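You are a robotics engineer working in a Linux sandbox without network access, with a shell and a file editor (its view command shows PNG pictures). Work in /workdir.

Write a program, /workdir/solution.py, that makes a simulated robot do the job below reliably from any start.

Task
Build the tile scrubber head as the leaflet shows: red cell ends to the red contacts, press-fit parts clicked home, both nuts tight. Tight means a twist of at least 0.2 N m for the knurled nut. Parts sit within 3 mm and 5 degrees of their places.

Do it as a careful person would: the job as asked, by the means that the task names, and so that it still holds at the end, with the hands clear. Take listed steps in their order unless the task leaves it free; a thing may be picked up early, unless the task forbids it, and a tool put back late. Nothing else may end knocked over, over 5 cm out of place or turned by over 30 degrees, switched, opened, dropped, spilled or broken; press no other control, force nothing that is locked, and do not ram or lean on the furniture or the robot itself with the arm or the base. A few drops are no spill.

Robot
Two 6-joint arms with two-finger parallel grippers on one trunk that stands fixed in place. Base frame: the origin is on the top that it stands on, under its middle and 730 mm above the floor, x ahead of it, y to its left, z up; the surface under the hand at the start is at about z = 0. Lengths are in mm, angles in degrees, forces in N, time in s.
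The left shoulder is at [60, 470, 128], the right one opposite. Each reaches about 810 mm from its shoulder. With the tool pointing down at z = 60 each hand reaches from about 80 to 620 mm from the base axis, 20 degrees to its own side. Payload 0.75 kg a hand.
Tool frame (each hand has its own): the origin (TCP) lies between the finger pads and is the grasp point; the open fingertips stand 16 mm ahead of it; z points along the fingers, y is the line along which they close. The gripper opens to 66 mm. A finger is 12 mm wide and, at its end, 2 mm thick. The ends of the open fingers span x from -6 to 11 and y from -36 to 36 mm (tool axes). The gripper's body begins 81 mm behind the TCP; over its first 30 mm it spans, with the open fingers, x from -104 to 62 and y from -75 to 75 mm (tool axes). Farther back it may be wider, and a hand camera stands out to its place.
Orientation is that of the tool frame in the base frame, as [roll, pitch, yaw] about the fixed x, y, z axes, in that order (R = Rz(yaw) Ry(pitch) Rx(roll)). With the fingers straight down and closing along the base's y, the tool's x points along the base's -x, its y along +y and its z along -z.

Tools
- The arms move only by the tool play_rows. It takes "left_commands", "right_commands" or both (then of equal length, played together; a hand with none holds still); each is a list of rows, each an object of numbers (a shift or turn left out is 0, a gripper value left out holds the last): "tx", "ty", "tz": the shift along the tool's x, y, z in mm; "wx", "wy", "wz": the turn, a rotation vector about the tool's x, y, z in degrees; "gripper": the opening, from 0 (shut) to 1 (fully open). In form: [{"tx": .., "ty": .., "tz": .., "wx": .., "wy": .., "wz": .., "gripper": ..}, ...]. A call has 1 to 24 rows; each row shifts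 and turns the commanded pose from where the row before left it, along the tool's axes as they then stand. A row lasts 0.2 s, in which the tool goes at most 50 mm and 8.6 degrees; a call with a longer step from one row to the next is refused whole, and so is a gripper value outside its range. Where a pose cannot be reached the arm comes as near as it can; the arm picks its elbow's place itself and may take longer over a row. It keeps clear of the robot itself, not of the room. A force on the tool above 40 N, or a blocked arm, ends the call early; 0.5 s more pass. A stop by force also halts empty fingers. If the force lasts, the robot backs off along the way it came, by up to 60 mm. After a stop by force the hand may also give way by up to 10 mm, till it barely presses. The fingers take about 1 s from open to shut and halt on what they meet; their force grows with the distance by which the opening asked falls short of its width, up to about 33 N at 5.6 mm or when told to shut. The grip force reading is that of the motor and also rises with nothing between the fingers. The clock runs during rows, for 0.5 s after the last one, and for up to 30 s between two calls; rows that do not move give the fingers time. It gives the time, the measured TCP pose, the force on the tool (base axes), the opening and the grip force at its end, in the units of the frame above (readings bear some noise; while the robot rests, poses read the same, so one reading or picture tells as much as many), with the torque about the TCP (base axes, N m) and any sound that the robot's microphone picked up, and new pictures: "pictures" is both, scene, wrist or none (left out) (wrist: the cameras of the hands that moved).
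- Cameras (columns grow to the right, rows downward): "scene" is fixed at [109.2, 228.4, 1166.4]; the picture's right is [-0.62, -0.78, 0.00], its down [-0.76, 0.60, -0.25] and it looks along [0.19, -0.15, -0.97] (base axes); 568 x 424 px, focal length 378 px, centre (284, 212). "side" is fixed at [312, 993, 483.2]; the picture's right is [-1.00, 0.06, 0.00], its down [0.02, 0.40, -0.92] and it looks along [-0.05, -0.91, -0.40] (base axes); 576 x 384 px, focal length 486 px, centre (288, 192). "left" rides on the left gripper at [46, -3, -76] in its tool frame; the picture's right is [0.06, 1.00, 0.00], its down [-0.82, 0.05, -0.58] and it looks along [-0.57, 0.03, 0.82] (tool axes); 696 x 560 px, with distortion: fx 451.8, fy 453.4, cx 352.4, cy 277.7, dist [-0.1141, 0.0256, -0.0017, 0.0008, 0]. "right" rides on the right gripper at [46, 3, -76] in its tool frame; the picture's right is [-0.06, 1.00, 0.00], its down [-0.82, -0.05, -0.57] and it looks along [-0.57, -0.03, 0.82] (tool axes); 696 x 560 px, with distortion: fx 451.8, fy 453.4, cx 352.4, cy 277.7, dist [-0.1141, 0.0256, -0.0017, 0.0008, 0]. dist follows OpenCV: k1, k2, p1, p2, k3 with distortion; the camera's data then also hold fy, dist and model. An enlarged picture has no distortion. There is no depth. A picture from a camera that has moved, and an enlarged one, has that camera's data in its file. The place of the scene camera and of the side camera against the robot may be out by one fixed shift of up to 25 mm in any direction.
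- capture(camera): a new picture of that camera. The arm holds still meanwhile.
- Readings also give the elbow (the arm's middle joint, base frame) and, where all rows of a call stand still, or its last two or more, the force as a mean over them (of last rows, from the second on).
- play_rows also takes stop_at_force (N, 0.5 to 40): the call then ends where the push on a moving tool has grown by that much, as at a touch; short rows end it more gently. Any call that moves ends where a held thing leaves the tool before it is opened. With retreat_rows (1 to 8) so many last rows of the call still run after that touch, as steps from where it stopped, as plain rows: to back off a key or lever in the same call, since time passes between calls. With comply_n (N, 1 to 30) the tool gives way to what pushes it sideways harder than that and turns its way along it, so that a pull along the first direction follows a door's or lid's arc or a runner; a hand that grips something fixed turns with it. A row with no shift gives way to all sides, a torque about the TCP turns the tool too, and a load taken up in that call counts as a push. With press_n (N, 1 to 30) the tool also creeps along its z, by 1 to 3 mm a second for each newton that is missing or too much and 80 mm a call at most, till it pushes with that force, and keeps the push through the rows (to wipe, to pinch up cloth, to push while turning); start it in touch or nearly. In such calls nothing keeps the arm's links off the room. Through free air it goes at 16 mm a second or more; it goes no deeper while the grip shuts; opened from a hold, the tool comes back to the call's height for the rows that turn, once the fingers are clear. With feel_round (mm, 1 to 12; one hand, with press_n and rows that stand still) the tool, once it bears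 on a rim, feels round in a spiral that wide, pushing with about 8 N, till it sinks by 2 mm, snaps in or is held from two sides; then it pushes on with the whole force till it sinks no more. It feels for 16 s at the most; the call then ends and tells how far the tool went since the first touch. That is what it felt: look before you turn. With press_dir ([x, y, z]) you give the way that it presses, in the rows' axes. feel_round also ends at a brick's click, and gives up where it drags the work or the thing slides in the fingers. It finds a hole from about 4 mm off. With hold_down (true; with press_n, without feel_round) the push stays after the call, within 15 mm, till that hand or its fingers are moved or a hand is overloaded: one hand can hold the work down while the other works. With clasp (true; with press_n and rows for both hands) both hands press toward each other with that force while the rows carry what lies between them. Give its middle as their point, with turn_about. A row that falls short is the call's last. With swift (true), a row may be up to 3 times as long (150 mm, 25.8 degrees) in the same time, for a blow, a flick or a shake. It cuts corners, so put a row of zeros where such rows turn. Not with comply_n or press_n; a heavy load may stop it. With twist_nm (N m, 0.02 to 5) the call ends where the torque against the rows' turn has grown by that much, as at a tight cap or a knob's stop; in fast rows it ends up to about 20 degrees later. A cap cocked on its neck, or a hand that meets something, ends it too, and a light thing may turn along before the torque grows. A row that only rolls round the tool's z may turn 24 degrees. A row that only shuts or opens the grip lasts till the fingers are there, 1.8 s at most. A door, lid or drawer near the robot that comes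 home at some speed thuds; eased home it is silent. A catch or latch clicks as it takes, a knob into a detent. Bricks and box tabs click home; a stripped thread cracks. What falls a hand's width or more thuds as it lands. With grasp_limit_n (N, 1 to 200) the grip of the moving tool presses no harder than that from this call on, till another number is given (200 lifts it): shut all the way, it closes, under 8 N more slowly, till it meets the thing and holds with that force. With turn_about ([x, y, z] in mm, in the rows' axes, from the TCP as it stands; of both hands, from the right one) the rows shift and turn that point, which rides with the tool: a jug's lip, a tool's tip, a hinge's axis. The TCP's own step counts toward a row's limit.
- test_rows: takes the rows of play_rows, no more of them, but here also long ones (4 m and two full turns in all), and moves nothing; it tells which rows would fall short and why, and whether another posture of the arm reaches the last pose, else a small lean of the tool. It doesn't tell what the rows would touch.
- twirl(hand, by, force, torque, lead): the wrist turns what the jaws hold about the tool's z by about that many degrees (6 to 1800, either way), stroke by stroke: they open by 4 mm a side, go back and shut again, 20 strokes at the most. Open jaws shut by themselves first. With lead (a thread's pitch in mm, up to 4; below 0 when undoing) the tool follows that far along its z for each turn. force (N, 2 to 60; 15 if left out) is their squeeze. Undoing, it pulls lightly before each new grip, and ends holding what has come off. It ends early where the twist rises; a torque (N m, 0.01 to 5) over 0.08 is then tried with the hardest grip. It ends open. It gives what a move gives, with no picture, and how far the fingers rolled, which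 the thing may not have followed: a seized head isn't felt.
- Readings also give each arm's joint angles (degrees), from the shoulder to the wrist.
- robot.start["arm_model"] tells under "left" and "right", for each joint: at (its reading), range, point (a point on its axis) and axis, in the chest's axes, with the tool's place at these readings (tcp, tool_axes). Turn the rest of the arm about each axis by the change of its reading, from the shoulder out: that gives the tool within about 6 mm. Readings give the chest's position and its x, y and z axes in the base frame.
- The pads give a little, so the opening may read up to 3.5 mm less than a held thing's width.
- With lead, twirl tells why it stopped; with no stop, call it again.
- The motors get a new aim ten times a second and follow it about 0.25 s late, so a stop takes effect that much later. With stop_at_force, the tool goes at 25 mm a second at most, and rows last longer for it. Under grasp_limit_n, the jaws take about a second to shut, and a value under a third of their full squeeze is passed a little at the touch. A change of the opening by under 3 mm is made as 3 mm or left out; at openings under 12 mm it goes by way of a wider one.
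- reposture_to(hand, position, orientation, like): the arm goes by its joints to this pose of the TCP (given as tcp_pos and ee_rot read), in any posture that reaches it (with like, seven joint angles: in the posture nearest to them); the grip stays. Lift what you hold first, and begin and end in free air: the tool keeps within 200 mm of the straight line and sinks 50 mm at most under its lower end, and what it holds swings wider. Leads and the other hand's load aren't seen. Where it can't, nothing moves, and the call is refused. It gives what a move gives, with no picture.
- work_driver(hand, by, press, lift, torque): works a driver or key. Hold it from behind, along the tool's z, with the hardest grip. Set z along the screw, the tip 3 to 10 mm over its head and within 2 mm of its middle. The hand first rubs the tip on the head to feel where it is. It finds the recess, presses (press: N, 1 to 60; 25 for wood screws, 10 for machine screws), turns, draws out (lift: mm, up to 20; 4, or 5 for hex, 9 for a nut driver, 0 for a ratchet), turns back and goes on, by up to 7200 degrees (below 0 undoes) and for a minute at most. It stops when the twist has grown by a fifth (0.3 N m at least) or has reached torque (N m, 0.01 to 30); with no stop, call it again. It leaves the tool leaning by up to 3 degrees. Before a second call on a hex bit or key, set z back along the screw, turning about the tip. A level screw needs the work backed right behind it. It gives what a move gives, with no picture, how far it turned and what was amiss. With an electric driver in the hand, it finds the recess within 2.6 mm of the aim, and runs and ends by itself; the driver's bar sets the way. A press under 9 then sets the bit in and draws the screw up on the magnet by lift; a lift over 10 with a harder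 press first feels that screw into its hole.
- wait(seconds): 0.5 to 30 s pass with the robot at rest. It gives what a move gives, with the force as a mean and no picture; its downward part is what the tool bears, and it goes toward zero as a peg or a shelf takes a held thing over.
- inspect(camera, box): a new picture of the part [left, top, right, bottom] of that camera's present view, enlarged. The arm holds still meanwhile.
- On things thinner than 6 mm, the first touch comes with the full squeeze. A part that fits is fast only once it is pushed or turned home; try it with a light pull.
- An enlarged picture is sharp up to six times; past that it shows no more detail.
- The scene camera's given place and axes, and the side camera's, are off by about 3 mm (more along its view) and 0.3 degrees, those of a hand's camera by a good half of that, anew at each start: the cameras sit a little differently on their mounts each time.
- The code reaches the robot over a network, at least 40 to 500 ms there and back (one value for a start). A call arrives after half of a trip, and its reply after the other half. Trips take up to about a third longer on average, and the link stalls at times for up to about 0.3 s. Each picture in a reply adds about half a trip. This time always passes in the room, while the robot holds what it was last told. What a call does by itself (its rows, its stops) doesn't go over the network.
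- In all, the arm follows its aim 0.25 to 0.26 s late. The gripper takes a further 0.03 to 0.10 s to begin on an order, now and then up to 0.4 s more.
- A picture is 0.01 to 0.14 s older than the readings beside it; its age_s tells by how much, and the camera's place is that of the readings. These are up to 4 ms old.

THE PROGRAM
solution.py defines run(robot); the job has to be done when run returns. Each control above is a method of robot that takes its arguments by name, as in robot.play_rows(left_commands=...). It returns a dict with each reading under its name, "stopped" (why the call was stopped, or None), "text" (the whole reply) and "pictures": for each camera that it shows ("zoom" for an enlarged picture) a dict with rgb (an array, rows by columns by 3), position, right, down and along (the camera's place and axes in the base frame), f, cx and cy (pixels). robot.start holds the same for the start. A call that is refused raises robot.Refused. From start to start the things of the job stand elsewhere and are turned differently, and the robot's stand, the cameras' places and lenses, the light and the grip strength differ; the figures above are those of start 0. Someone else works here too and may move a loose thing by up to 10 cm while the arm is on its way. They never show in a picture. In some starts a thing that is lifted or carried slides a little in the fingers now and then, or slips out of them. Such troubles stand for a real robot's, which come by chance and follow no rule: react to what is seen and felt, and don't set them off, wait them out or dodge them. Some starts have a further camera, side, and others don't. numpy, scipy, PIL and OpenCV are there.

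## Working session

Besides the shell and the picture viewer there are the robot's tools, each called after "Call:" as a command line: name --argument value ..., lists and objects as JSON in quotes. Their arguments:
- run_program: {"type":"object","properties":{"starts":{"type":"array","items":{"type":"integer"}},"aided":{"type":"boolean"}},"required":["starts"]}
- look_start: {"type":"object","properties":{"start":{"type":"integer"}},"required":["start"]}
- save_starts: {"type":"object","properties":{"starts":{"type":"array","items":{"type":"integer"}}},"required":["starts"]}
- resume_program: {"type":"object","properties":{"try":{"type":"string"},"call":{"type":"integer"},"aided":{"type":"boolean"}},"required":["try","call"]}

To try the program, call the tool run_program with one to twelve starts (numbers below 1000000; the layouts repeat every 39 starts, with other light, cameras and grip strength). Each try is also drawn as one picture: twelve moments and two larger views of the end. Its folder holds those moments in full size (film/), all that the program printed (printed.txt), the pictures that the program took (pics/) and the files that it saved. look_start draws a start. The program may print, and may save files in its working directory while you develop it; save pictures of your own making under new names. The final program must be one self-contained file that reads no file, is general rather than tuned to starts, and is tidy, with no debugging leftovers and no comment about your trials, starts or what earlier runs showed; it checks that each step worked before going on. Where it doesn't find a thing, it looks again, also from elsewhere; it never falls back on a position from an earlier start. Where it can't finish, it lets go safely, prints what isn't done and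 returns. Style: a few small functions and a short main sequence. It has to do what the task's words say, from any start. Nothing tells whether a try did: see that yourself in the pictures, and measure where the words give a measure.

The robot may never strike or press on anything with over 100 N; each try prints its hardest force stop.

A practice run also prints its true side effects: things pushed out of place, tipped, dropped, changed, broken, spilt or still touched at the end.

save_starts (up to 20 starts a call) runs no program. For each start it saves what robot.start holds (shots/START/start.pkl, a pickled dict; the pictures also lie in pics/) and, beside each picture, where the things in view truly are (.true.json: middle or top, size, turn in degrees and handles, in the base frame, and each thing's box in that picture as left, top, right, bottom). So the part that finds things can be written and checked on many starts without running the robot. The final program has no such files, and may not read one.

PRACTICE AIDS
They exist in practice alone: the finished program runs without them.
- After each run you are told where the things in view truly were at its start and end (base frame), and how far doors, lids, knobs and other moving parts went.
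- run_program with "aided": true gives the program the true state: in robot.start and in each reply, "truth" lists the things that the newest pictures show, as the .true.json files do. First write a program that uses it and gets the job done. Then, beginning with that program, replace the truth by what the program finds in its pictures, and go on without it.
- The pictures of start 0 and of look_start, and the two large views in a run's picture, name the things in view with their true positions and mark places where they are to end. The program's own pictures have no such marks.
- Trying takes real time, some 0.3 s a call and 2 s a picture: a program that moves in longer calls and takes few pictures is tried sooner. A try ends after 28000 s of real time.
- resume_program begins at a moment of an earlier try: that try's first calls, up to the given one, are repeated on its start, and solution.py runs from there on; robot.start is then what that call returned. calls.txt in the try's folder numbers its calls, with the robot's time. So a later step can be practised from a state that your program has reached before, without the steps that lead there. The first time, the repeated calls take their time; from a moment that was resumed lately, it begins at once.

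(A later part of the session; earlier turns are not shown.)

Call:
run_program --starts '[8,10,14,16,17,18,7,13,15,1,3,5]' --aided true

```text
start 8: the program ran to its end; ended at 850 s after 309 calls; force stops 3, the hardest at 40 N; side effects: none; picture: runs/015_start8/film.png
truly, at the start (base frame, mm): sole plate middle [269.0, 325.0, 29.0], turned 54.0 degrees; idler gear middle [481.0, 333.0, 25.0], turned 37.0 degrees; drive gear middle [458.0, 180.0, 42.0], turned -90.0 degrees; driving disc middle [325.0, -210.0, 25.0], turned -90.0 degrees; brush ring middle [475.0, -210.0, 32.0], turned -90.0 degrees; idler gear middle [514.0, 443.0, 25.0], turned 161.0 degrees; drive gear middle [458.0, 263.0, 42.0], turned -90.0 degrees; driving disc middle [226.0, -377.0, 23.0], turned -74.0 degrees; brush ring middle [429.0, -455.0, 29.0], turned -84.0 degrees; motor middle [543.0, 355.0, 31.0], turned -152.0 degrees; pinion middle [453.0, 402.0, 25.0], turned -33.0 degrees; control module middle [540.0, -88.0, 30.0], turned -49.0 degrees; fuse middle [525.0, 75.0, 30.0], turned -90.0 degrees; battery cell middle [272.0, 65.0, 30.0], turned -90.0 degrees; knurled nut middle [255.0, 144.0, 24.0], turned -104.0 degrees; brush lock middle [532.0, 185.0, 25.0], turned -90.0 degrees
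truly, at the end (base frame, mm): sole plate middle [394.0, 6.0, 86.0], turned -90.0 degrees; idler gear middle [481.0, 333.0, 25.0], turned 36.0 degrees; drive gear middle [395.0, 65.0, 84.0], turned -103.0 degrees; driving disc middle [325.0, -210.0, 25.0], turned -90.0 degrees; brush ring middle [475.0, -210.0, 32.0], turned -90.0 degrees; idler gear middle [514.0, 443.0, 25.0], turned 161.0 degrees; drive gear middle [395.0, -54.0, 84.0], turned -137.0 degrees; driving disc middle [225.0, -377.0, 23.0], turned -74.0 degrees; brush ring middle [429.0, -456.0, 29.0], turned -84.0 degrees; motor middle [543.0, 355.0, 31.0], turned -152.0 degrees; pinion middle [453.0, 402.0, 25.0], turned -33.0 degrees; control module middle [540.0, -88.0, 30.0], turned -49.0 degrees; fuse middle [525.0, 75.0, 30.0], turned -90.0 degrees; battery cell middle [272.0, 65.0, 30.0], turned -90.0 degrees; knurled nut middle [451.0, 5.0, 87.0], turned -129.0 degrees; brush lock middle [532.0, 185.0, 25.0], turned -90.0 degrees
Setback: stopped in row 18 (right hand): the force on the tool passed its limit at 40 N (the readings are from after the stop); the commanded pose is now the measured one
Setback: stopped in row 1 (right hand): the held thing left the tool; the commanded pose is now the measured one
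Setback: stopped in row 17 (left hand): the force on the tool passed its limit at 40 N (the readings are from after the stop); the commanded pose is now the measured one
Setback: the fingers slipped off the nut
Setback: stopped in row 17 (left hand): the force on the tool passed its limit at 40 N (the readings are from after the stop); the commanded pose is now the measured one
Setback: the fingers slipped off the nut
All parts are fitted and both nuts are tight.

start 10: the program ran to its end; ended at 972 s after 315 calls; force stops 0; side effects: none; picture: runs/015_start10/film.png
truly, at the start (base frame, mm): sole plate middle [272.0, 312.0, 29.0], turned 59.0 degrees; idler gear middle [455.0, 290.0, 25.0], turned -90.0 degrees; drive gear middle [458.0, 130.0, 42.0], turned -90.0 degrees; driving disc middle [325.0, -260.0, 25.0], turned -90.0 degrees; brush ring middle [475.0, -260.0, 32.0], turned -90.0 degrees; idler gear middle [455.0, 358.0, 25.0], turned -90.0 degrees; drive gear middle [458.0, 213.0, 42.0], turned -90.0 degrees; driving disc middle [311.0, -442.0, 25.0], turned -31.0 degrees; brush ring middle [556.0, -440.0, 32.0], turned -171.0 degrees; motor middle [505.0, 320.0, 31.0], turned 141.0 degrees; pinion middle [495.0, 374.0, 25.0], turned 176.0 degrees; control module middle [537.0, -78.0, 30.0], turned -2.0 degrees; fuse middle [356.0, 112.0, 24.0], turned -112.0 degrees; battery cell middle [272.0, 15.0, 30.0], turned -90.0 degrees; knurled nut middle [245.0, 139.0, 24.0], turned -39.0 degrees; brush lock middle [532.0, 135.0, 25.0], turned -90.0 degrees
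truly, at the end (base frame, mm): sole plate middle [393.0, -45.0, 86.0], turned -90.0 degrees; idler gear middle [455.0, 290.0, 25.0], turned -90.0 degrees; drive gear middle [394.0, 14.0, 84.0], turned -75.0 degrees; driving disc middle [325.0, -260.0, 25.0], turned -90.0 degrees; brush ring middle [475.0, -260.0, 32.0], turned -90.0 degrees; idler gear middle [455.0, 358.0, 25.0], turned -90.0 degrees; drive gear middle [394.0, -106.0, 84.0], turned 57.0 degrees; driving disc middle [311.0, -442.0, 25.0], turned -31.0 degrees; brush ring middle [556.0, -440.0, 32.0], turned -171.0 degrees; motor middle [503.0, 318.0, 31.0], turned -139.0 degrees; pinion middle [495.0, 374.0, 25.0], turned 176.0 degrees; control module middle [537.0, -78.0, 30.0], turned -2.0 degrees; fuse middle [356.0, 112.0, 24.0], turned -112.0 degrees; battery cell middle [272.0, 15.0, 30.0], turned -90.0 degrees; knurled nut middle [450.0, -46.0, 87.0], turned -23.0 degrees; brush lock middle [532.0, 135.0, 25.0], turned -90.0 degrees
Setback: the fingers slipped off the nut
Setback: the fingers slipped off the nut
Setback: the fingers slipped off the nut
Setback: the part does not go into its seat
Setback: the fingers slipped off the nut
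Setback: stopped in row 16 (right hand): the held thing left the tool; the commanded pose is now the measured one
All parts are fitted and both nuts are tight.

start 14: the program ran to its end; ended at 848 s after 316 calls; force stops 1, the hardest at 40 N; side effects: none; picture: runs/015_start14/film.png
truly, at the start (base frame, mm): sole plate middle [335.0, 310.0, 29.0], turned -90.0 degrees; idler gear middle [547.0, 349.0, 25.0], turned 112.0 degrees; drive gear middle [458.0, 180.0, 42.0], turned -90.0 degrees; driving disc middle [325.0, -210.0, 25.0], turned -90.0 degrees; brush ring middle [475.0, -210.0, 32.0], turned -90.0 degrees; idler gear middle [533.0, 465.0, 17.0], turned -145.0 degrees; drive gear middle [458.0, 263.0, 42.0], turned -90.0 degrees; driving disc middle [297.0, -345.0, 25.0], turned 81.0 degrees; brush ring middle [508.0, -409.0, 32.0], turned -76.0 degrees; motor middle [469.0, 406.0, 31.0], turned -158.0 degrees; pinion middle [439.0, 450.0, 25.0], turned -89.0 degrees; control module middle [538.0, -96.0, 30.0], turned -76.0 degrees; fuse middle [530.0, 24.0, 24.0], turned 132.0 degrees; battery cell middle [272.0, 65.0, 30.0], turned -90.0 degrees; knurled nut middle [193.0, -30.0, 7.0], turned 176.0 degrees; brush lock middle [532.0, 185.0, 25.0], turned -90.0 degrees
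truly, at the end (base frame, mm): sole plate middle [393.0, 0.0, 87.0], turned 91.0 degrees; idler gear middle [545.0, 346.0, 25.0], turned 112.0 degrees; drive gear middle [392.0, 60.0, 84.0], turned -30.0 degrees; driving disc middle [324.0, -213.0, 25.0], turned -90.0 degrees; brush ring middle [474.0, -213.0, 32.0], turned -90.0 degrees; idler gear middle [532.0, 465.0, 17.0], turned -144.0 degrees; drive gear middle [393.0, -59.0, 84.0], turned 14.0 degrees; driving disc middle [296.0, -348.0, 25.0], turned 81.0 degrees; brush ring middle [507.0, -412.0, 32.0], turned -76.0 degrees; motor middle [468.0, 403.0, 31.0], turned -158.0 degrees; pinion middle [437.0, 447.0, 25.0], turned -89.0 degrees; control module middle [536.0, -99.0, 30.0], turned -76.0 degrees; fuse middle [528.0, 21.0, 24.0], turned 132.0 degrees; battery cell middle [270.0, 61.0, 30.0], turned -90.0 degrees; knurled nut middle [336.0, 1.0, 87.0], turned 93.0 degrees; brush lock middle [530.0, 182.0, 25.0], turned -90.0 degrees
Setback: the fingers slipped off the nut
Setback: stopped in row 1 (right hand): the held thing left the tool; the commanded pose is now the measured one
Setback: the fingers slipped off the nut
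Setback: stopped in row 9 (right hand): the held thing left the tool; the commanded pose is now the measured one
Setback: the nut is not on its stud
Setback: stopped in row 15 (right hand): the force on the tool passed its limit at 40 N (the readings are from after the stop); the commanded pose is now the measured one
Setback: stopped in row 1 (right hand): the held thing left the tool; the commanded pose is now the measured one
All parts are fitted and both nuts are tight.

start 16: the program ran to its end; ended at 868 s after 294 calls; force stops 1, the hardest at 40 N; side effects: none; picture: runs/015_start16/film.png
truly, at the start (base frame, mm): sole plate middle [323.0, 395.0, 29.0], turned 97.0 degrees; idler gear middle [455.0, 340.0, 25.0], turned -90.0 degrees; drive gear middle [457.0, 196.0, 42.0], turned -6.0 degrees; driving disc middle [282.0, -236.0, 25.0], turned -140.0 degrees; brush ring middle [475.0, -210.0, 32.0], turned -90.0 degrees; idler gear middle [553.0, 452.0, 25.0], turned -89.0 degrees; drive gear middle [458.0, 263.0, 42.0], turned -90.0 degrees; driving disc middle [279.0, -392.0, 25.0], turned -2.0 degrees; brush ring middle [532.0, -414.0, 32.0], turned -140.0 degrees; motor middle [525.0, 340.0, 40.0], turned -90.0 degrees; pinion middle [502.0, 406.0, 25.0], turned -69.0 degrees; control module middle [537.0, 9.0, 30.0], turned 100.0 degrees; fuse middle [341.0, 163.0, 24.0], turned -122.0 degrees; battery cell middle [272.0, 65.0, 30.0], turned -90.0 degrees; knurled nut middle [265.0, 142.0, 24.0], turned -90.0 degrees; brush lock middle [532.0, 185.0, 25.0], turned -90.0 degrees
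truly, at the end (base frame, mm): sole plate middle [392.0, 9.0, 86.0], turned -90.0 degrees; idler gear middle [454.0, 343.0, 25.0], turned -90.0 degrees; drive gear middle [393.0, 69.0, 84.0], turned 36.0 degrees; driving disc middle [280.0, -232.0, 25.0], turned -140.0 degrees; brush ring middle [473.0, -207.0, 32.0], turned -90.0 degrees; idler gear middle [552.0, 455.0, 25.0], turned -90.0 degrees; drive gear middle [393.0, -51.0, 84.0], turned 78.0 degrees; driving disc middle [276.0, -388.0, 25.0], turned -2.0 degrees; brush ring middle [529.0, -411.0, 32.0], turned -140.0 degrees; motor middle [524.0, 343.0, 40.0], turned -90.0 degrees; pinion middle [501.0, 409.0, 25.0], turned -69.0 degrees; control module middle [535.0, 12.0, 30.0], turned 99.0 degrees; fuse middle [339.0, 167.0, 24.0], turned -122.0 degrees; battery cell middle [270.0, 69.0, 30.0], turned -90.0 degrees; knurled nut middle [337.0, 9.0, 87.0], turned 54.0 degrees; brush lock middle [530.0, 188.0, 25.0], turned -90.0 degrees
Setback: stopped in row 22 (left hand): the held thing left the tool; the commanded pose is now the measured one
Setback: stopped in row 19 (left hand): the held thing left the tool; the commanded pose is now the measured one
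Setback: stopped in row 15 (left hand): the held thing left the tool; the commanded pose is now the measured one
Setback: the part does not go into its seat
Setback: stopped in row 15 (right hand): the held thing left the tool; the commanded pose is now the measured one
Setback: stopped in row 15 (left hand): the force on the tool passed its limit at 40 N (the readings are from after the stop); the commanded pose is now the measured one
All parts are fitted and both nuts are tight.

start 17: the program ran to its end; ended at 983 s after 332 calls; force stops 0; side effects: none; picture: runs/015_start17/film.png
truly, at the start (base frame, mm): sole plate middle [298.0, 317.0, 29.0], turned -79.0 degrees; idler gear middle [483.0, 338.0, 25.0], turned -155.0 degrees; drive gear middle [458.0, 180.0, 42.0], turned -90.0 degrees; driving disc middle [325.0, -210.0, 25.0], turned -90.0 degrees; brush ring middle [475.0, -210.0, 32.0], turned -90.0 degrees; idler gear middle [443.0, 436.0, 25.0], turned -174.0 degrees; drive gear middle [458.0, 263.0, 42.0], turned -90.0 degrees; driving disc middle [246.0, -385.0, 25.0], turned 174.0 degrees; brush ring middle [463.0, -406.0, 32.0], turned 113.0 degrees; motor middle [557.0, 329.0, 31.0], turned 35.0 degrees; pinion middle [556.0, 375.0, 25.0], turned -124.0 degrees; control module middle [525.0, -65.0, 30.0], turned -90.0 degrees; fuse middle [538.0, 41.0, 24.0], turned -121.0 degrees; battery cell middle [272.0, 65.0, 30.0], turned -90.0 degrees; knurled nut middle [224.0, -31.0, 12.0], turned 94.0 degrees; brush lock middle [532.0, 185.0, 25.0], turned -90.0 degrees
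truly, at the end (base frame, mm): sole plate middle [396.0, 6.0, 86.0], turned 90.0 degrees; idler gear middle [483.0, 338.0, 25.0], turned -155.0 degrees; drive gear middle [394.0, 66.0, 84.0], turned 179.0 degrees; driving disc middle [325.0, -210.0, 25.0], turned -90.0 degrees; brush ring middle [475.0, -210.0, 32.0], turned -90.0 degrees; idler gear middle [443.0, 436.0, 25.0], turned -174.0 degrees; drive gear middle [395.0, -54.0, 84.0], turned 32.0 degrees; driving disc middle [246.0, -385.0, 25.0], turned 174.0 degrees; brush ring middle [463.0, -406.0, 32.0], turned 113.0 degrees; motor middle [556.0, 332.0, 31.0], turned 100.0 degrees; pinion middle [556.0, 375.0, 25.0], turned -124.0 degrees; control module middle [525.0, -65.0, 30.0], turned -90.0 degrees; fuse middle [537.0, 41.0, 24.0], turned -121.0 degrees; battery cell middle [272.0, 65.0, 30.0], turned -90.0 degrees; knurled nut middle [338.0, 6.0, 87.0], turned -56.0 degrees; brush lock middle [532.0, 185.0, 25.0], turned -90.0 degrees
Setback: the part has moved
Setback: stopped in row 23 (right hand): the held thing left the tool; the commanded pose is now the measured one
Setback: stopped in row 17 (left hand): the held thing left the tool; the commanded pose is now the measured one
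Setback: the fingers slipped off the nut
Setback: stopped in row 23 (left hand): the held thing left the tool; the commanded pose is now the measured one
Setback: stopped in row 1 (left hand): the held thing left the tool; the commanded pose is now the measured one
All parts are fitted and both nuts are tight.

start 18: the program ran to its end; ended at 1021 s after 343 calls; force stops 1, the hardest at 40 N; side effects: none; picture: runs/015_start18/film.png
truly, at the start (base frame, mm): sole plate middle [274.0, 363.0, 29.0], turned 44.0 degrees; idler gear middle [495.0, 463.0, 18.0], turned -65.0 degrees; drive gear middle [460.0, 190.0, 42.0], turned -163.0 degrees; driving disc middle [339.0, -227.0, 25.0], turned 7.0 degrees; brush ring middle [475.0, -210.0, 32.0], turned -90.0 degrees; idler gear middle [455.0, 408.0, 25.0], turned -90.0 degrees; drive gear middle [458.0, 263.0, 42.0], turned -90.0 degrees; driving disc middle [317.0, -376.0, 25.0], turned -106.0 degrees; brush ring middle [501.0, -391.0, 32.0], turned -54.0 degrees; motor middle [554.0, 357.0, 31.0], turned -11.0 degrees; pinion middle [543.0, 432.0, 25.0], turned -69.0 degrees; control module middle [525.0, -65.0, 30.0], turned -90.0 degrees; fuse middle [529.0, 36.0, 24.0], turned -145.0 degrees; battery cell middle [272.0, 65.0, 30.0], turned -90.0 degrees; knurled nut middle [265.0, 142.0, 24.0], turned -90.0 degrees; brush lock middle [532.0, 185.0, 25.0], turned -90.0 degrees
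truly, at the end (base frame, mm): sole plate middle [394.0, 8.0, 86.0], turned -90.0 degrees; idler gear middle [495.0, 465.0, 18.0], turned -66.0 degrees; drive gear middle [394.0, 67.0, 84.0], turned -64.0 degrees; driving disc middle [339.0, -226.0, 25.0], turned 7.0 degrees; brush ring middle [475.0, -209.0, 32.0], turned -90.0 degrees; idler gear middle [455.0, 409.0, 25.0], turned -90.0 degrees; drive gear middle [394.0, -53.0, 84.0], turned 119.0 degrees; driving disc middle [317.0, -375.0, 25.0], turned -106.0 degrees; brush ring middle [501.0, -390.0, 32.0], turned -54.0 degrees; motor middle [554.0, 355.0, 31.0], turned -89.0 degrees; pinion middle [543.0, 433.0, 25.0], turned -69.0 degrees; control module middle [525.0, -64.0, 30.0], turned -90.0 degrees; fuse middle [529.0, 37.0, 24.0], turned -145.0 degrees; battery cell middle [272.0, 66.0, 30.0], turned -90.0 degrees; knurled nut middle [338.0, 7.0, 87.0], turned 74.0 degrees; brush lock middle [532.0, 186.0, 25.0], turned -90.0 degrees
Setback: stopped in row 21 (left hand): the held thing left the tool; the commanded pose is now the measured one
Setback: stopped in row 21 (left hand): the held thing left the tool; the commanded pose is now the measured one
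Setback: stopped in row 20 (left hand): the held thing left the tool; the commanded pose is now the measured one
Setback: the part slipped out of the fingers
Setback: the fingers slipped off the nut
Setback: stopped in row 18 (left hand): the force on the tool passed its limit at 40 N (the readings are from after the stop); the commanded pose is now the measured one
All parts are fitted and both nuts are tight.

start 7: the program ran to its end; ended at 506 s after 162 calls; force stops 3, the hardest at 41 N; side effects: none; picture: runs/015_start7/film.png
truly, at the start (base frame, mm): sole plate middle [253.0, 317.0, 29.0], turned -164.0 degrees; idler gear middle [315.0, 138.0, 25.0], turned 15.0 degrees; drive gear middle [455.0, 145.0, 42.0], turned 72.0 degrees; driving disc middle [325.0, -260.0, 25.0], turned -90.0 degrees; brush ring middle [475.0, -260.0, 32.0], turned -90.0 degrees; idler gear middle [455.0, 358.0, 25.0], turned -90.0 degrees; drive gear middle [543.0, 425.0, 34.0], turned -171.0 degrees; driving disc middle [261.0, -440.0, 25.0], turned -22.0 degrees; brush ring middle [530.0, -413.0, 32.0], turned 77.0 degrees; motor middle [499.0, 281.0, 31.0], turned -126.0 degrees; pinion middle [413.0, 376.0, 25.0], turned -13.0 degrees; control module middle [535.0, -96.0, 30.0], turned -173.0 degrees; fuse middle [525.0, 25.0, 30.0], turned -90.0 degrees; battery cell middle [272.0, 15.0, 30.0], turned -90.0 degrees; knurled nut middle [222.0, 137.0, 13.0], turned -90.0 degrees; brush lock middle [532.0, 135.0, 25.0], turned -90.0 degrees
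truly, at the end (base frame, mm): sole plate middle [253.0, 317.0, 29.0], turned -164.0 degrees; idler gear middle [315.0, 138.0, 25.0], turned 15.0 degrees; drive gear middle [455.0, 145.0, 42.0], turned 72.0 degrees; driving disc middle [325.0, -260.0, 25.0], turned -90.0 degrees; brush ring middle [475.0, -260.0, 32.0], turned -90.0 degrees; idler gear middle [455.0, 358.0, 25.0], turned -90.0 degrees; drive gear middle [542.0, 425.0, 34.0], turned -170.0 degrees; driving disc middle [261.0, -440.0, 25.0], turned -22.0 degrees; brush ring middle [530.0, -413.0, 32.0], turned 77.0 degrees; motor middle [421.0, -26.0, 46.0], turned -138.0 degrees; pinion middle [421.0, -26.0, 66.0], turned -158.0 degrees; control module middle [438.0, -99.0, 57.0], turned -90.0 degrees; fuse middle [438.0, 34.0, 57.0], turned -90.0 degrees; battery cell middle [351.0, 11.0, 56.0], turned -90.0 degrees; knurled nut middle [222.0, 137.0, 13.0], turned -90.0 degrees; brush lock middle [532.0, 135.0, 25.0], turned -90.0 degrees
All parts are fitted and both nuts are tight.

start 13: the program ran to its end; ended at 947 s after 328 calls; force stops 9, the hardest at 41 N; side effects: none; picture: runs/015_start13/film.png
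truly, at the start (base frame, mm): sole plate middle [285.0, 260.0, 29.0], turned -90.0 degrees; idler gear middle [405.0, 290.0, 25.0], turned -90.0 degrees; drive gear middle [408.0, 130.0, 42.0], turned -90.0 degrees; driving disc middle [195.0, -261.0, 25.0], turned 18.0 degrees; brush ring middle [425.0, -260.0, 32.0], turned -90.0 degrees; idler gear middle [486.0, 350.0, 25.0], turned 102.0 degrees; drive gear middle [408.0, 213.0, 42.0], turned -90.0 degrees; driving disc middle [252.0, -430.0, 25.0], turned -31.0 degrees; brush ring middle [433.0, -504.0, 30.0], turned 73.0 degrees; motor middle [435.0, 362.0, 31.0], turned 135.0 degrees; pinion middle [453.0, 414.0, 8.0], turned -142.0 degrees; control module middle [475.0, -115.0, 30.0], turned -90.0 degrees; fuse middle [489.0, 86.0, 24.0], turned 75.0 degrees; battery cell middle [222.0, 15.0, 30.0], turned -90.0 degrees; knurled nut middle [215.0, 92.0, 24.0], turned -90.0 degrees; brush lock middle [482.0, 135.0, 25.0], turned -90.0 degrees
truly, at the end (base frame, mm): sole plate middle [285.0, 260.0, 29.0], turned -90.0 degrees; idler gear middle [405.0, 290.0, 25.0], turned -90.0 degrees; drive gear middle [408.0, 130.0, 42.0], turned -90.0 degrees; driving disc middle [195.0, -261.0, 25.0], turned 18.0 degrees; brush ring middle [425.0, -260.0, 32.0], turned -90.0 degrees; idler gear middle [486.0, 350.0, 25.0], turned 102.0 degrees; drive gear middle [408.0, 213.0, 42.0], turned -90.0 degrees; driving disc middle [252.0, -430.0, 25.0], turned -31.0 degrees; brush ring middle [433.0, -505.0, 29.0], turned 73.0 degrees; motor middle [371.0, -28.0, 46.0], turned 9.0 degrees; pinion middle [453.0, 414.0, 8.0], turned -142.0 degrees; control module middle [388.0, -101.0, 57.0], turned 90.0 degrees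; fuse middle [405.0, 28.0, 56.0], turned 92.0 degrees; battery cell middle [301.0, 9.0, 56.0], turned -90.0 degrees; knurled nut middle [215.0, 92.0, 24.0], turned -90.0 degrees; brush lock middle [482.0, 135.0, 25.0], turned -90.0 degrees
Setback: the part did not stay in its seat
Setback: the part did not stay in its seat
Setback: the part did not stay in its seat
Setback: the part has swung in the fingers
Setback: no hand can take the part where it lies
Setback: the part has moved
Setback: the part is not where it was seen
All parts are fitted and both nuts are tight.

start 15: the program ran to its end; ended at 616 s after 256 calls; force stops 3, the hardest at 44 N; side effects: none; picture: runs/015_start15/film.png
truly, at the start (base frame, mm): sole plate middle [295.0, 301.0, 29.0], turned 179.0 degrees; idler gear middle [455.0, 340.0, 25.0], turned -90.0 degrees; drive gear middle [458.0, 180.0, 42.0], turned -90.0 degrees; driving disc middle [325.0, -210.0, 25.0], turned -90.0 degrees; brush ring middle [475.0, -210.0, 32.0], turned -90.0 degrees; idler gear middle [409.0, 463.0, 19.0], turned -13.0 degrees; drive gear middle [458.0, 263.0, 42.0], turned -90.0 degrees; driving disc middle [229.0, -370.0, 24.0], turned -52.0 degrees; brush ring middle [514.0, -383.0, 32.0], turned -54.0 degrees; motor middle [338.0, 435.0, 31.0], turned -85.0 degrees; pinion middle [561.0, 473.0, 8.0], turned -18.0 degrees; control module middle [525.0, -65.0, 30.0], turned -90.0 degrees; fuse middle [533.0, 34.0, 24.0], turned 100.0 degrees; battery cell middle [272.0, 65.0, 30.0], turned -90.0 degrees; knurled nut middle [320.0, 164.0, 24.0], turned -151.0 degrees; brush lock middle [532.0, 185.0, 25.0], turned -90.0 degrees
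truly, at the end (base frame, mm): sole plate middle [295.0, 301.0, 29.0], turned 179.0 degrees; idler gear middle [455.0, 340.0, 25.0], turned -90.0 degrees; drive gear middle [458.0, 180.0, 42.0], turned -90.0 degrees; driving disc middle [325.0, -210.0, 25.0], turned -90.0 degrees; brush ring middle [475.0, -210.0, 32.0], turned -90.0 degrees; idler gear middle [409.0, 463.0, 18.0], turned -13.0 degrees; drive gear middle [458.0, 263.0, 42.0], turned -90.0 degrees; driving disc middle [229.0, -370.0, 23.0], turned -52.0 degrees; brush ring middle [514.0, -383.0, 32.0], turned -54.0 degrees; motor middle [421.0, 24.0, 46.0], turned 147.0 degrees; pinion middle [421.0, 24.0, 66.0], turned -126.0 degrees; control module middle [439.0, -49.0, 57.0], turned -90.0 degrees; fuse middle [438.0, 84.0, 57.0], turned 90.0 degrees; battery cell middle [351.0, 61.0, 57.0], turned -90.0 degrees; knurled nut middle [320.0, 164.0, 24.0], turned -151.0 degrees; brush lock middle [532.0, 185.0, 25.0], turned -90.0 degrees
Setback: the part has swung in the fingers
Setback: the part does not go down its seat
Setback: the part slipped out of the fingers
All parts are fitted and both nuts are tight.

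start 1: the program ran to its end; ended at 504 s after 207 calls; force stops 7, the hardest at 47 N; side effects: none; picture: runs/015_start1/film.png
truly, at the start (base frame, mm): sole plate middle [266.0, 326.0, 29.0], turned 60.0 degrees; idler gear middle [455.0, 269.0, 25.0], turned -91.0 degrees; drive gear middle [458.0, 130.0, 42.0], turned -90.0 degrees; driving disc middle [352.0, -261.0, 25.0], turned -179.0 degrees; brush ring middle [475.0, -260.0, 32.0], turned -90.0 degrees; idler gear middle [430.0, 388.0, 25.0], turned 51.0 degrees; drive gear middle [458.0, 213.0, 42.0], turned -90.0 degrees; driving disc middle [242.0, -448.0, 25.0], turned 111.0 degrees; brush ring middle [499.0, -502.0, 30.0], turned 129.0 degrees; motor middle [525.0, 290.0, 40.0], turned -90.0 degrees; pinion middle [514.0, 380.0, 25.0], turned 48.0 degrees; control module middle [525.0, -115.0, 30.0], turned -90.0 degrees; fuse middle [531.0, -27.0, 24.0], turned -163.0 degrees; battery cell middle [272.0, 15.0, 30.0], turned -90.0 degrees; knurled nut middle [182.0, 96.0, 7.0], turned -171.0 degrees; brush lock middle [532.0, 135.0, 25.0], turned -90.0 degrees
truly, at the end (base frame, mm): sole plate middle [266.0, 326.0, 29.0], turned 60.0 degrees; idler gear middle [455.0, 269.0, 25.0], turned -91.0 degrees; drive gear middle [458.0, 130.0, 42.0], turned -90.0 degrees; driving disc middle [352.0, -261.0, 25.0], turned -179.0 degrees; brush ring middle [475.0, -260.0, 32.0], turned -90.0 degrees; idler gear middle [430.0, 388.0, 25.0], turned 51.0 degrees; drive gear middle [373.0, 235.0, 42.0], turned -90.0 degrees; driving disc middle [242.0, -448.0, 25.0], turned 111.0 degrees; brush ring middle [499.0, -503.0, 30.0], turned 129.0 degrees; motor middle [421.0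, -26.0, 46.0], turned 114.0 degrees; pinion middle [421.0, -26.0, 68.0], turned 19.0 degrees; control module middle [438.0, -99.0, 58.0], turned 90.0 degrees; fuse middle [438.0, 34.0, 57.0], turned -90.0 degrees; battery cell middle [351.0, 11.0, 56.0], turned -90.0 degrees; knurled nut middle [182.0, 96.0, 7.0], turned -171.0 degrees; brush lock middle [532.0, 135.0, 25.0], turned -90.0 degrees
All parts are fitted and both nuts are tight.

start 3: the program ran to its end; ended at 958 s after 358 calls; force stops 1, the hardest at 40 N; side effects: none; picture: runs/015_start3/film.png
truly, at the start (base frame, mm): sole plate middle [247.0, 332.0, 29.0], turned -100.0 degrees; idler gear middle [455.0, 340.0, 25.0], turned -90.0 degrees; drive gear middle [458.0, 180.0, 42.0], turned -90.0 degrees; driving disc middle [325.0, -210.0, 25.0], turned -90.0 degrees; brush ring middle [475.0, -210.0, 32.0], turned -90.0 degrees; idler gear middle [450.0, 447.0, 25.0], turned -136.0 degrees; drive gear middle [458.0, 263.0, 42.0], turned -90.0 degrees; driving disc middle [348.0, -357.0, 25.0], turned 0.0 degrees; brush ring middle [507.0, -349.0, 32.0], turned -113.0 degrees; motor middle [544.0, 339.0, 31.0], turned 155.0 degrees; pinion middle [547.0, 378.0, 25.0], turned 5.0 degrees; control module middle [525.0, -65.0, 30.0], turned -90.0 degrees; fuse middle [529.0, -18.0, 24.0], turned -144.0 degrees; battery cell middle [272.0, 65.0, 30.0], turned -90.0 degrees; knurled nut middle [289.0, 156.0, 24.0], turned 56.0 degrees; brush lock middle [532.0, 185.0, 25.0], turned -90.0 degrees
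truly, at the end (base frame, mm): sole plate middle [247.0, 332.0, 29.0], turned -100.0 degrees; idler gear middle [455.0, 340.0, 25.0], turned -90.0 degrees; drive gear middle [395.0, 175.0, 42.0], turned -78.0 degrees; driving disc middle [325.0, -210.0, 25.0], turned -90.0 degrees; brush ring middle [475.0, -210.0, 32.0], turned -90.0 degrees; idler gear middle [450.0, 447.0, 25.0], turned -136.0 degrees; drive gear middle [458.0, 263.0, 42.0], turned -90.0 degrees; driving disc middle [348.0, -357.0, 25.0], turned 0.0 degrees; brush ring middle [507.0, -349.0, 32.0], turned -113.0 degrees; motor middle [423.0, 23.0, 55.0], turned 12.0 degrees; pinion middle [547.0, 378.0, 25.0], turned 5.0 degrees; control module middle [439.0, -51.0, 67.0], turned -90.0 degrees; fuse middle [354.0, 110.0, 52.0], turned 88.0 degrees; battery cell middle [353.0, 60.0, 59.0], turned -91.0 degrees; knurled nut middle [289.0, 156.0, 24.0], turned 56.0 degrees; brush lock middle [532.0, 185.0, 25.0], turned -90.0 degrees
Setback: the part did not stay in its seat
Setback: the fingers missed the part
Setback: the part has moved
Setback: the part has swung in the fingers
Setback: the part does not go down its seat
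Setback: the part is stuck
Setback: the part does not come to rest over its seat
Setback: the part has swung in the fingers
Setback: no hand can take the part where it lies
Setback: no hand can take the part where it lies
Setback: no hand can take the part where it lies
All parts are fitted and both nuts are tight.

start 5: the program ran to its end; ended at 461 s after 167 calls; force stops 0; side effects: none; picture: runs/015_start5/film.png
truly, at the start (base frame, mm): sole plate middle [313.0, 320.0, 29.0], turned 94.0 degrees; idler gear middle [455.0, 340.0, 25.0], turned -90.0 degrees; drive gear middle [458.0, 180.0, 42.0], turned -90.0 degrees; driving disc middle [325.0, -210.0, 25.0], turned -90.0 degrees; brush ring middle [475.0, -210.0, 32.0], turned -90.0 degrees; idler gear middle [468.0, 440.0, 25.0], turned -152.0 degrees; drive gear middle [458.0, 263.0, 42.0], turned -90.0 degrees; driving disc middle [307.0, -396.0, 25.0], turned -139.0 degrees; brush ring middle [506.0, -353.0, 32.0], turned -3.0 degrees; motor middle [557.0, 349.0, 31.0], turned 107.0 degrees; pinion middle [534.0, 406.0, 25.0], turned -36.0 degrees; control module middle [525.0, -65.0, 30.0], turned -90.0 degrees; fuse middle [538.0, -23.0, 24.0], turned 137.0 degrees; battery cell middle [272.0, 65.0, 30.0], turned -90.0 degrees; knurled nut middle [265.0, 142.0, 24.0], turned -90.0 degrees; brush lock middle [532.0, 185.0, 25.0], turned -90.0 degrees
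truly, at the end (base frame, mm): sole plate middle [313.0, 320.0, 29.0], turned 94.0 degrees; idler gear middle [455.0, 340.0, 25.0], turned -90.0 degrees; drive gear middle [458.0, 180.0, 42.0], turned -90.0 degrees; driving disc middle [325.0, -210.0, 25.0], turned -90.0 degrees; brush ring middle [475.0, -210.0, 32.0], turned -90.0 degrees; idler gear middle [468.0, 440.0, 25.0], turned -152.0 degrees; drive gear middle [458.0, 263.0, 42.0], turned -90.0 degrees; driving disc middle [307.0, -396.0, 25.0], turned -139.0 degrees; brush ring middle [506.0, -353.0, 32.0], turned -3.0 degrees; motor middle [421.0, 23.0, 46.0], turned 153.0 degrees; pinion middle [421.0, 23.0, 66.0], turned 160.0 degrees; control module middle [438.0, -50.0, 58.0], turned -90.0 degrees; fuse middle [438.0, 84.0, 57.0], turned 90.0 degrees; battery cell middle [351.0, 60.0, 56.0], turned -90.0 degrees; knurled nut middle [265.0, 142.0, 24.0], turned -90.0 degrees; brush lock middle [532.0, 185.0, 25.0], turned -90.0 degrees
All parts are fitted and both nuts are tight.
```

```bash
cd /workdir; awk '/ PART 11/{p=1} p' runs/015_start10/trace.txt | grep -E "roll|SEEN|SETBACK|STOP|PART|GAVE|HEARD" | cut -c1-190 | head -75
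```

```text
  83  234.1 PART 11 knurled nut cpu 58
  94  269.8   SEEN s0.78 e70 [ 0.9 -0.6 -1.2  0.2  0.  -0. ]
  96  281.1   SEEN s0.77 e71 [ 0.1 -0.1 -1.2 -0.4  0.4  0. ]
  98  290.1   roll 300 [24  0] aim [-56.8   0.1  72.5] J6 149.1 tip [-56.4   0.3  71.2] w25.1 M [0.05, -0.11, 0.06] F [-2.2, -4.3, 0.2] 9.8
  99  294.4   roll -300 [24] aim [-55.9  -0.1  72.2] J6 -150.1 tip [-55.    0.3  71.3] w35.1 M [-0.31, 0.11, -0.05] F [3.5, 6.7, 1.7] 0.0
  99  294.4   SEEN s0.75 e72 [ 0.5 -0.2 -1.6 -0.1  0.3 -0. ]
 101  302.4   roll 300 [24  0] aim [-57.2  -0.1  72.8] J6 148.9 tip [-56.1   0.7  70.8] w25.1 M [0.1, -0.01, 0.05] F [-1.3, -2.7, 0.2] 10.4
 102  306.7   roll -300 [24] aim [-56.2  -0.3  72.5] J6 -150.0 tip [-55.6   0.2  71. ] w35.1 M [-0.36, 0.08, -0.03] F [4.9, 10.6, 2.2] 0.1
 102  306.7   SEEN s0.75 e71 [ 0.5 -0.1 -2.4 -0.1  0.1  0. ]
 103  311.8   roll 300 [24  0] aim [-57.5  -0.5  72.4] J6 149.3 tip [-55.9  -0.9  70.3] w25.1 M [0.07, -0.1, 0.03] F [1.3, 1.5, -0.4] 10.3
 104  316.0   roll -300 [24] aim [-56.6  -0.4  72.2] J6 -149.7 tip [-55.8  -0.3  70.4] w34.9 M [-0.35, 0.05, 0.01] F [7.3, 12.1, 1.7] 0.1
 104  316.0   SEEN s0.74 e70 [ 0.6 -0.4 -3.2 -0.4 -0.1 -0. ]
 105  323.6   roll 300 [24  0] aim [-57.6  -1.5  72.7] J6 150.0 tip [-55.9  -1.1  69.8] w24.8 M [-0.29, 0.05, 0.01] F [6.0, 9.0, -0.7] 9.4
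 106  327.8   roll -300 [24] aim [-56.7  -1.   72.2] J6 -149.4 tip [-56.2  -0.8  69.6] w34.8 M [0.28, -0.22, 0.0] F [0.4, 0.2, -2.8] 0.1
 106  327.8   SEEN s0.74 e69 [ 0.5 -0.3 -4.1 -0.   0.2  0. ]
 107  334.0   roll 300 [24  0] aim [-57.6  -1.8  72.3] J6 149.5 tip [-55.6  -2.   70.1] w24.4 M [0.21, -0.17, 0.1] F [-0.2, 0.5, -0.4] 9.5
 108  337.5   roll -213 [24] aim [-58.5   1.9  72.1] J6 -62.0 tip [-57.9   1.8  73.1] w34.5 M [-0.05, -0.09, -0.03] F [-1.8, -2.4, -2.1] 0.2
 108  337.5   SEEN s0.72 e63 [ 1.   0.5 -4.2  1.5 -1.2  0. ]
 110  345.5   roll 126 [6.  3.3] aim [-58.1   2.3  70.5] J6 62.2 tip [-52.   -0.1  70.7] w24.1 M [0.5, -0.26, 0.12] F [1.6, -1.1, -1.1] 33.0
 111  348.4   roll -125 [24] aim [-57.6   2.9  70.9] J6 -62.0 tip [-57.7   4.4  70.5] w35.1 M [0.32, -0.08, -0.02] F [1.0, 0.9, -1.9] 0.0
 111  348.4   SEEN s0.72 e65 [ 0.5  0.8 -5.5  0.8 -0.3 -0. ]
 112  355.2   roll 126 [6.  3.3] aim [-58.2   3.4  70.4] J6 62.6 tip [-51.3  -0.2  70.3] w24.3 M [0.26, 0.03, 0.08] F [5.8, 5.7, 3.1] 32.7
 113  358.1   roll -125 [24] aim [-58.    3.1  69.9] J6 -61.9 tip [-58.1   4.3  69.6] w35.2 M [0.29, -0.16, -0.04] F [-5.0, -9.2, -4.2] 0.1
 113  358.1   SEEN s0.72 e63 [ 0.7  0.8 -5.7  0.9 -0.8 -0. ]
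 114  365.4   roll 126 [6.  3.3] aim [-57.6   3.   70.4] J6 62.9 tip [-50.7  -0.1  69.7] w24.6 M [0.5, -0.15, 0.1] F [0.8, -2.2, 0.5] 33.0
 115  368.2   roll -125 [24] aim [-57.4   2.9  70. ] J6 -62.3 tip [-58.2   4.3  68.1] w34.6 M [-0.07, 0.08, 0.0] F [3.5, 5.2, 1.6] 0.1
 115  368.2   SEEN s0.70 e62 [ 0.6  0.7 -5.9  0.5 -0.6 -0. ]
 116  375.6   roll 126 [6.  3.3] aim [-57.3   2.8  70.7] J6 62.7 tip [-50.9   0.2  68.3] w24.0 M [0.1, -0.14, 0.07] F [5.3, 5.5, 0.5] 32.5
 117  378.5   roll -125 [24] aim [-57.1   2.6  70.5] J6 -62.2 tip [-58.    4.8  68.6] w34.9 M [0.0, -0.05, 0.02] F [-0.4, -0.6, -2.7] 0.0
 117  378.5   SEEN s0.71 e63 [ 0.8  0.7 -6.3  0.7 -1.1  0. ]
 118  385.5   roll 126 [6.  3.3] aim [-56.5   2.5  71.2] J6 62.8 tip [-50.7   0.   68.5] w24.1 M [0.49, -0.11, 0.1] F [6.2, 5.1, 0.9] 32.8
 119  388.3   roll -125 [24] aim [-56.5   2.2  70.7] J6 -62.0 tip [-58.1   4.8  68.8] w35.1 M [-0.23, 0.22, -0.06] F [4.1, 8.0, 0.6] 0.1
 119  388.3   SEEN s0.71 e62 [ 0.6  0.8 -6.8  1.  -0.7  0. ]
 120  393.9 STOPPED stopped in row 17 (right hand): the torque grew by the amount asked; the commanded pose is
 120  393.9   roll 126 [6.  3.3] aim [-56.5   2.1  71. ] J6 23.6 tip [-52.3   2.2  69.2] w24.1 M [-0.2, 0.26, -0.31] F [4.3, 6.4, 3.3] 33.2
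 121  396.0   roll -45 [24] aim [-54.    2.3  70.6] J6 -22.5 tip [-53.1   3.1  71.7] w34.9 M [-0.23, 0.11, -0.01] F [8.3, 14.2, -1.5] 0.0
 121  396.0   SEEN s0.78 e71 [ 0.9  0.2 -6.6  0.6  0.2 -0. ]
 125  410.0   roll 42 [2.  3.3] aim [-54.6   2.2  69.7] J6 19.1 tip [-51.7   3.6  78.1] w0.0 M [-0.04, 0.01, 0.04] F [3.2, 5.3, -0.8] 25.0
 125  410.0 SETBACK in tighten the fingers slipped off the nut
 142  425.6 PART 11 knurled nut cpu 82
 143  452.7   SEEN s0.73 e66 [ 0.7  0.5 -6.6  0.4 -0.4  0. ]
 147  465.2   roll 126 [6.  3.3] aim [-57.2   3.5  69.1] J6 60.7 tip [-50.8  -0.4  70.6] w24.1 M [0.07, 0.06, 0.42] F [2.6, 0.5, 0.4] 32.6
 148  468.1   roll -125 [24] aim [-56.9   3.4  69. ] J6 -62.6 tip [-56.7   3.9  69.6] w35.1 M [-0.26, 0.15, -0.07] F [5.2, 9.2, 2.6] 0.0
 148  468.1   SEEN s0.71 e63 [ 1.1  0.3 -5.8  1.  -0.9 -0. ]
 149  473.9 STOPPED stopped in row 15 (right hand): the torque grew by the amount asked; the commanded pose is
 149  473.9   roll 126 [6.  3.3] aim [-56.5   3.   68.5] J6 4.1 tip [-53.9   1.4  70.6] w24.1 M [-0.09, -0.1, -0.17] F [1.0, 2.0, -0.3] 32.8
 150  475.9   roll -25 [24] aim [-54.2   3.3  69.1] J6 -21.5 tip [-52.9   4.4  74.1] w35.1 M [-0.3, 0.19, -0.05] F [6.2, 12.2, 0.2] 0.1
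 150  475.9   SEEN s0.75 e68 [ 0.9  0.3 -6.5  0.4  0.2 -0. ]
 154  490.0   roll 42 [2.  3.3] aim [-54.4   3.3  67.1] J6 20.1 tip [-51.6   4.5  77.4] w0.0 M [-0.04, 0.08, 0.0] F [2.3, 5.3, 0.3] 25.3
 154  490.0 SETBACK in tighten the fingers slipped off the nut
 171  505.8 PART 11 knurled nut cpu 100
 172  532.3   SEEN s0.74 e64 [ 1.2  0.2 -5.7  0.6 -0.8 -0. ]
 174  541.1   roll 126 [6.  3.3] aim [-56.2   3.5  69. ] J6 61.1 tip [-49.4  -0.7  70.1] w24.0 M [-0.08, 0.08, 0.37] F [3.3, 1.4, 1.6] 33.5
 175  544.0   roll -125 [24] aim [-56.5   3.   69.5] J6 -62.7 tip [-56.1   2.5  70.3] w34.9 M [0.16, -0.04, -0.04] F [-6.8, -12.1, -4.1] 0.1
 175  544.0   SEEN s0.70 e63 [ 1.   0.2 -5.8  0.9 -0.6  0. ]
 176  546.4 STOPPED stopped in row 5 (right hand): the torque grew by the amount asked; the commanded pose is 
 176  546.4   roll 126 [6.  3.3] aim [-56.6   3.5  68.6] J6 -56.8 tip [-56.9   4.1  71. ] w24.1 M [0.08, -0.09, -0.27] F [1.0, 1.5, 0.4] 33.3
 177  548.5   roll 36 [24] aim [-54.2   3.8  68.4] J6 -22.0 tip [-55.    4.5  73. ] w34.9 M [0.24, -0.27, 0.08] F [-4.3, -5.9, -6.7] 0.1
 177  548.5   SEEN s0.75 e68 [ 0.9  0.2 -6.4  0.4  0.1  0. ]
 181  563.2   roll 42 [2.  3.3] aim [-53.9   3.3  67.1] J6 19.9 tip [-51.    4.6  79.2] w0.0 M [-0.23, 0.24, 0.03] F [6.8, 9.9, 3.1] 25.2
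 181  563.2 SETBACK in tighten the fingers slipped off the nut
 181  563.2 GAVE UP
 198  579.0 PART 12 knurled nut cpu 122
 223  681.2 SETBACK in enter the part does not go into its seat
 224  684.0 PART 12 knurled nut cpu 128
 238  727.4   SEEN s0.81 e61 [ 1.3 -1.1 -0.2  0.  -0.5  0. ]
 240  739.0   SEEN s0.76 e64 [ 0.4 -0.9 -0.8  0.5  0.1 -0. ]
 242  747.5   roll 300 [24  0] aim [56.9 -1.1 72.3] J6 149.6 tip [56.6 -1.9 72.9] w24.6 M [0.22, -0.34, 0.09] F [-20.2, -23.4, -10.7] 9.4
 243  751.7   roll -300 [24] aim [56.4 -0.9 72.5] J6 -150.3 tip [56.8 -0.5 73.2] w34.6 M [-0.05, -0.07, -0.05] F [-1.6, -1.4, 1.0] 0.1
 243  751.7   SEEN s0.76 e68 [ 0.6 -1.1 -0.6  0.1  0.4 -0. ]
 244  758.6   roll 300 [24  0] aim [56.7 -2.  71.3] J6 149.3 tip [57.3 -1.6 70.7] w24.4 M [0.16, -0.12, 0.05] F [1.0, 1.4, -0.2] 9.6
 245  763.0   roll -300 [24] aim [56.6 -1.4 72.1] J6 -150.2 tip [56.7 -2.3 72.1] w34.5 M [-0.06, -0.03, -0.01] F [-5.0, -5.6, -1.6] 0.1
 245  763.0   SEEN s0.72 e66 [ 0.6 -0.9 -1.5  1.   0.3 -0. ]
 246  769.3   roll 300 [24  0] aim [56.8 -1.5 71. ] J6 149.4 tip [57.2 -1.7 72.5] w24.4 M [0.21, -0.2, 0.08] F [-5.1, -5.7, 0.3] 9.3
 247  773.8   roll -300 [24] aim [56.6 -1.  71.4] J6 -150.2 tip [57.3 -1.3 71.9] w34.5 M [-0.25, 0.25, -0.05] F [11.7, 14.3, 4.7] 0.0
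```

```bash
cd /workdir; awk '$1>=119 && $1<=125' runs/015_start10/trace.txt | cut -c1-200; cat tmp/j.py; python3 tmp/j.py 015:10 right 118 126 2>&1 | cut -c1-220 | head -40
```

```text
 119  388.3   roll -125 [24] aim [-56.5   2.2  70.7] J6 -62.0 tip [-58.1   4.8  68.8] w35.1 M [-0.23, 0.22, -0.06] F [4.1, 8.0, 0.6] 0.1
 119  388.3   register True s0.61 e90 [ 0.3 -0.2 -0.4 -0.   0.  -0. ]
 119  388.3   SEEN s0.71 e62 [ 0.6  0.8 -6.8  1.  -0.7  0. ]
 120  393.9 STOPPED stopped in row 17 (right hand): the torque grew by the amount asked; the commanded pose is
 120  393.9   roll 126 [6.  3.3] aim [-56.5   2.1  71. ] J6 23.6 tip [-52.3   2.2  69.2] w24.1 M [-0.2, 0.26, -0.31] F [4.3, 6.4, 3.3] 33.2
 121  396.0   roll -45 [24] aim [-54.    2.3  70.6] J6 -22.5 tip [-53.1   3.1  71.7] w34.9 M [-0.23, 0.11, -0.01] F [8.3, 14.2, -1.5] 0.0
 121  396.0   register True s0.75 e95 [ 0.4 -0.4 -0.1 -0.   0.  -0.1]
 121  396.0   SEEN s0.78 e71 [ 0.9  0.2 -6.6  0.6  0.2 -0. ]
 122  398.4   stroke from [ 1.7 -0.7  2.6] to [ 1.7  1.4 10.9] [ 1.  -0.7  1.5]
 123  400.3   stroke from [ 1.7  1.4 10.9] to [-0.1  2.4 10.8] [ 1.1 -0.6  1.5]
 124  402.2   stroke from [-0.1  2.4 10.8] to [ 1.6  1.5 10.7] [ 1.  -0.6  1.5]
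 125  410.0   roll 42 [2.  3.3] aim [-54.6   2.2  69.7] J6 19.1 tip [-51.7   3.6  78.1] w0.0 M [-0.04, 0.01, 0.04] F [3.2, 5.3, -0.8] 25.0
 125  410.0 SETBACK in tighten the fingers slipped off the nut
import sys
__name__='x'
exec(open('/workdir/dev/ev.py').read())
R=Run(sys.argv[1]);hand=sys.argv[2]
for c in range(int(sys.argv[3]),int(sys.argv[4])+1):
    name,kw,rep=R.calls[c-1][:3]
    rows=kw.get(hand+'_commands') or []
    q=np.array(rep[hand+'_joint angles']) if hand+'_joint angles' in rep else None
    print(c,name,len(rows),'t',rep['time'],'q',q,'pos',rep[hand+'_tcp_pos'],'F',rep[hand+'_contact_force'],'w',rep[hand+'_gripper_width'],(rep['stopped'] or '')[:30], '|', [l for l in rep['text'].split('\n') if 'reach' in l or 'short' in l or 'slow' in l][:2])
118 play_rows 23 t 385.5 q [58.1 34.2  0.  64.1 -4.1 81.4 62.7] pos [344.5, -39.6, 100.3] F [6.2, 5.1, 0.9] w 24.1  | []
119 play_rows 9 t 388.3 q [ 59.   34.2   0.   64.1  -3.8  81.4 -62. ] pos [337.2, -34.9, 100.5] F [4.1, 8.0, 0.6] w 35.1  | []
120 play_rows 23 t 393.9 q [58.4 34.3  0.  63.8 -4.3 81.5 23.6] pos [342.9, -37.4, 101.0] F [4.3, 6.4, 3.3] w 24.1 stopped in row 17 (right hand) | []
121 play_rows 5 t 396.0 q [ 58.4  34.    0.   63.8  -3.8  81.5 -22.6] pos [342.1, -36.6, 103.4] F [8.3, 14.2, -1.5] w 34.9  | []
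122 play_rows 6 t 398.4 q [ 58.5  33.2   0.   63.6  -3.8  81.5 -22.8] pos [342.0, -34.8, 111.7] F [-4.9, -8.3, 0.1] w 34.9  | []
123 play_rows 5 t 400.3 q [ 58.6  33.2   0.   63.5  -3.6  81.4 -22.6] pos [340.3, -33.8, 111.6] F [-4.3, -7.5, -0.4] w 34.9  | []
124 play_rows 5 t 402.2 q [ 58.5  33.3   0.   63.5  -3.8  81.5 -22.7] pos [342.0, -34.7, 111.5] F [-6.0, -8.2, 0.0] w 34.9  | []
125 play_rows 23 t 410.0 q [58.2 33.2  0.  64.  -3.6 81.1 19. ] pos [343.3, -36.3, 109.8] F [3.2, 5.3, -0.8] w 0.0  | []
126 play_rows 14 t 413.9 q [58.2 31.9  0.  55.4 -3.4 89.6 17.4] pos [343.8, -34.8, 166.2] F [-11.7, -18.6, -7.6] w 7.9  | []
```

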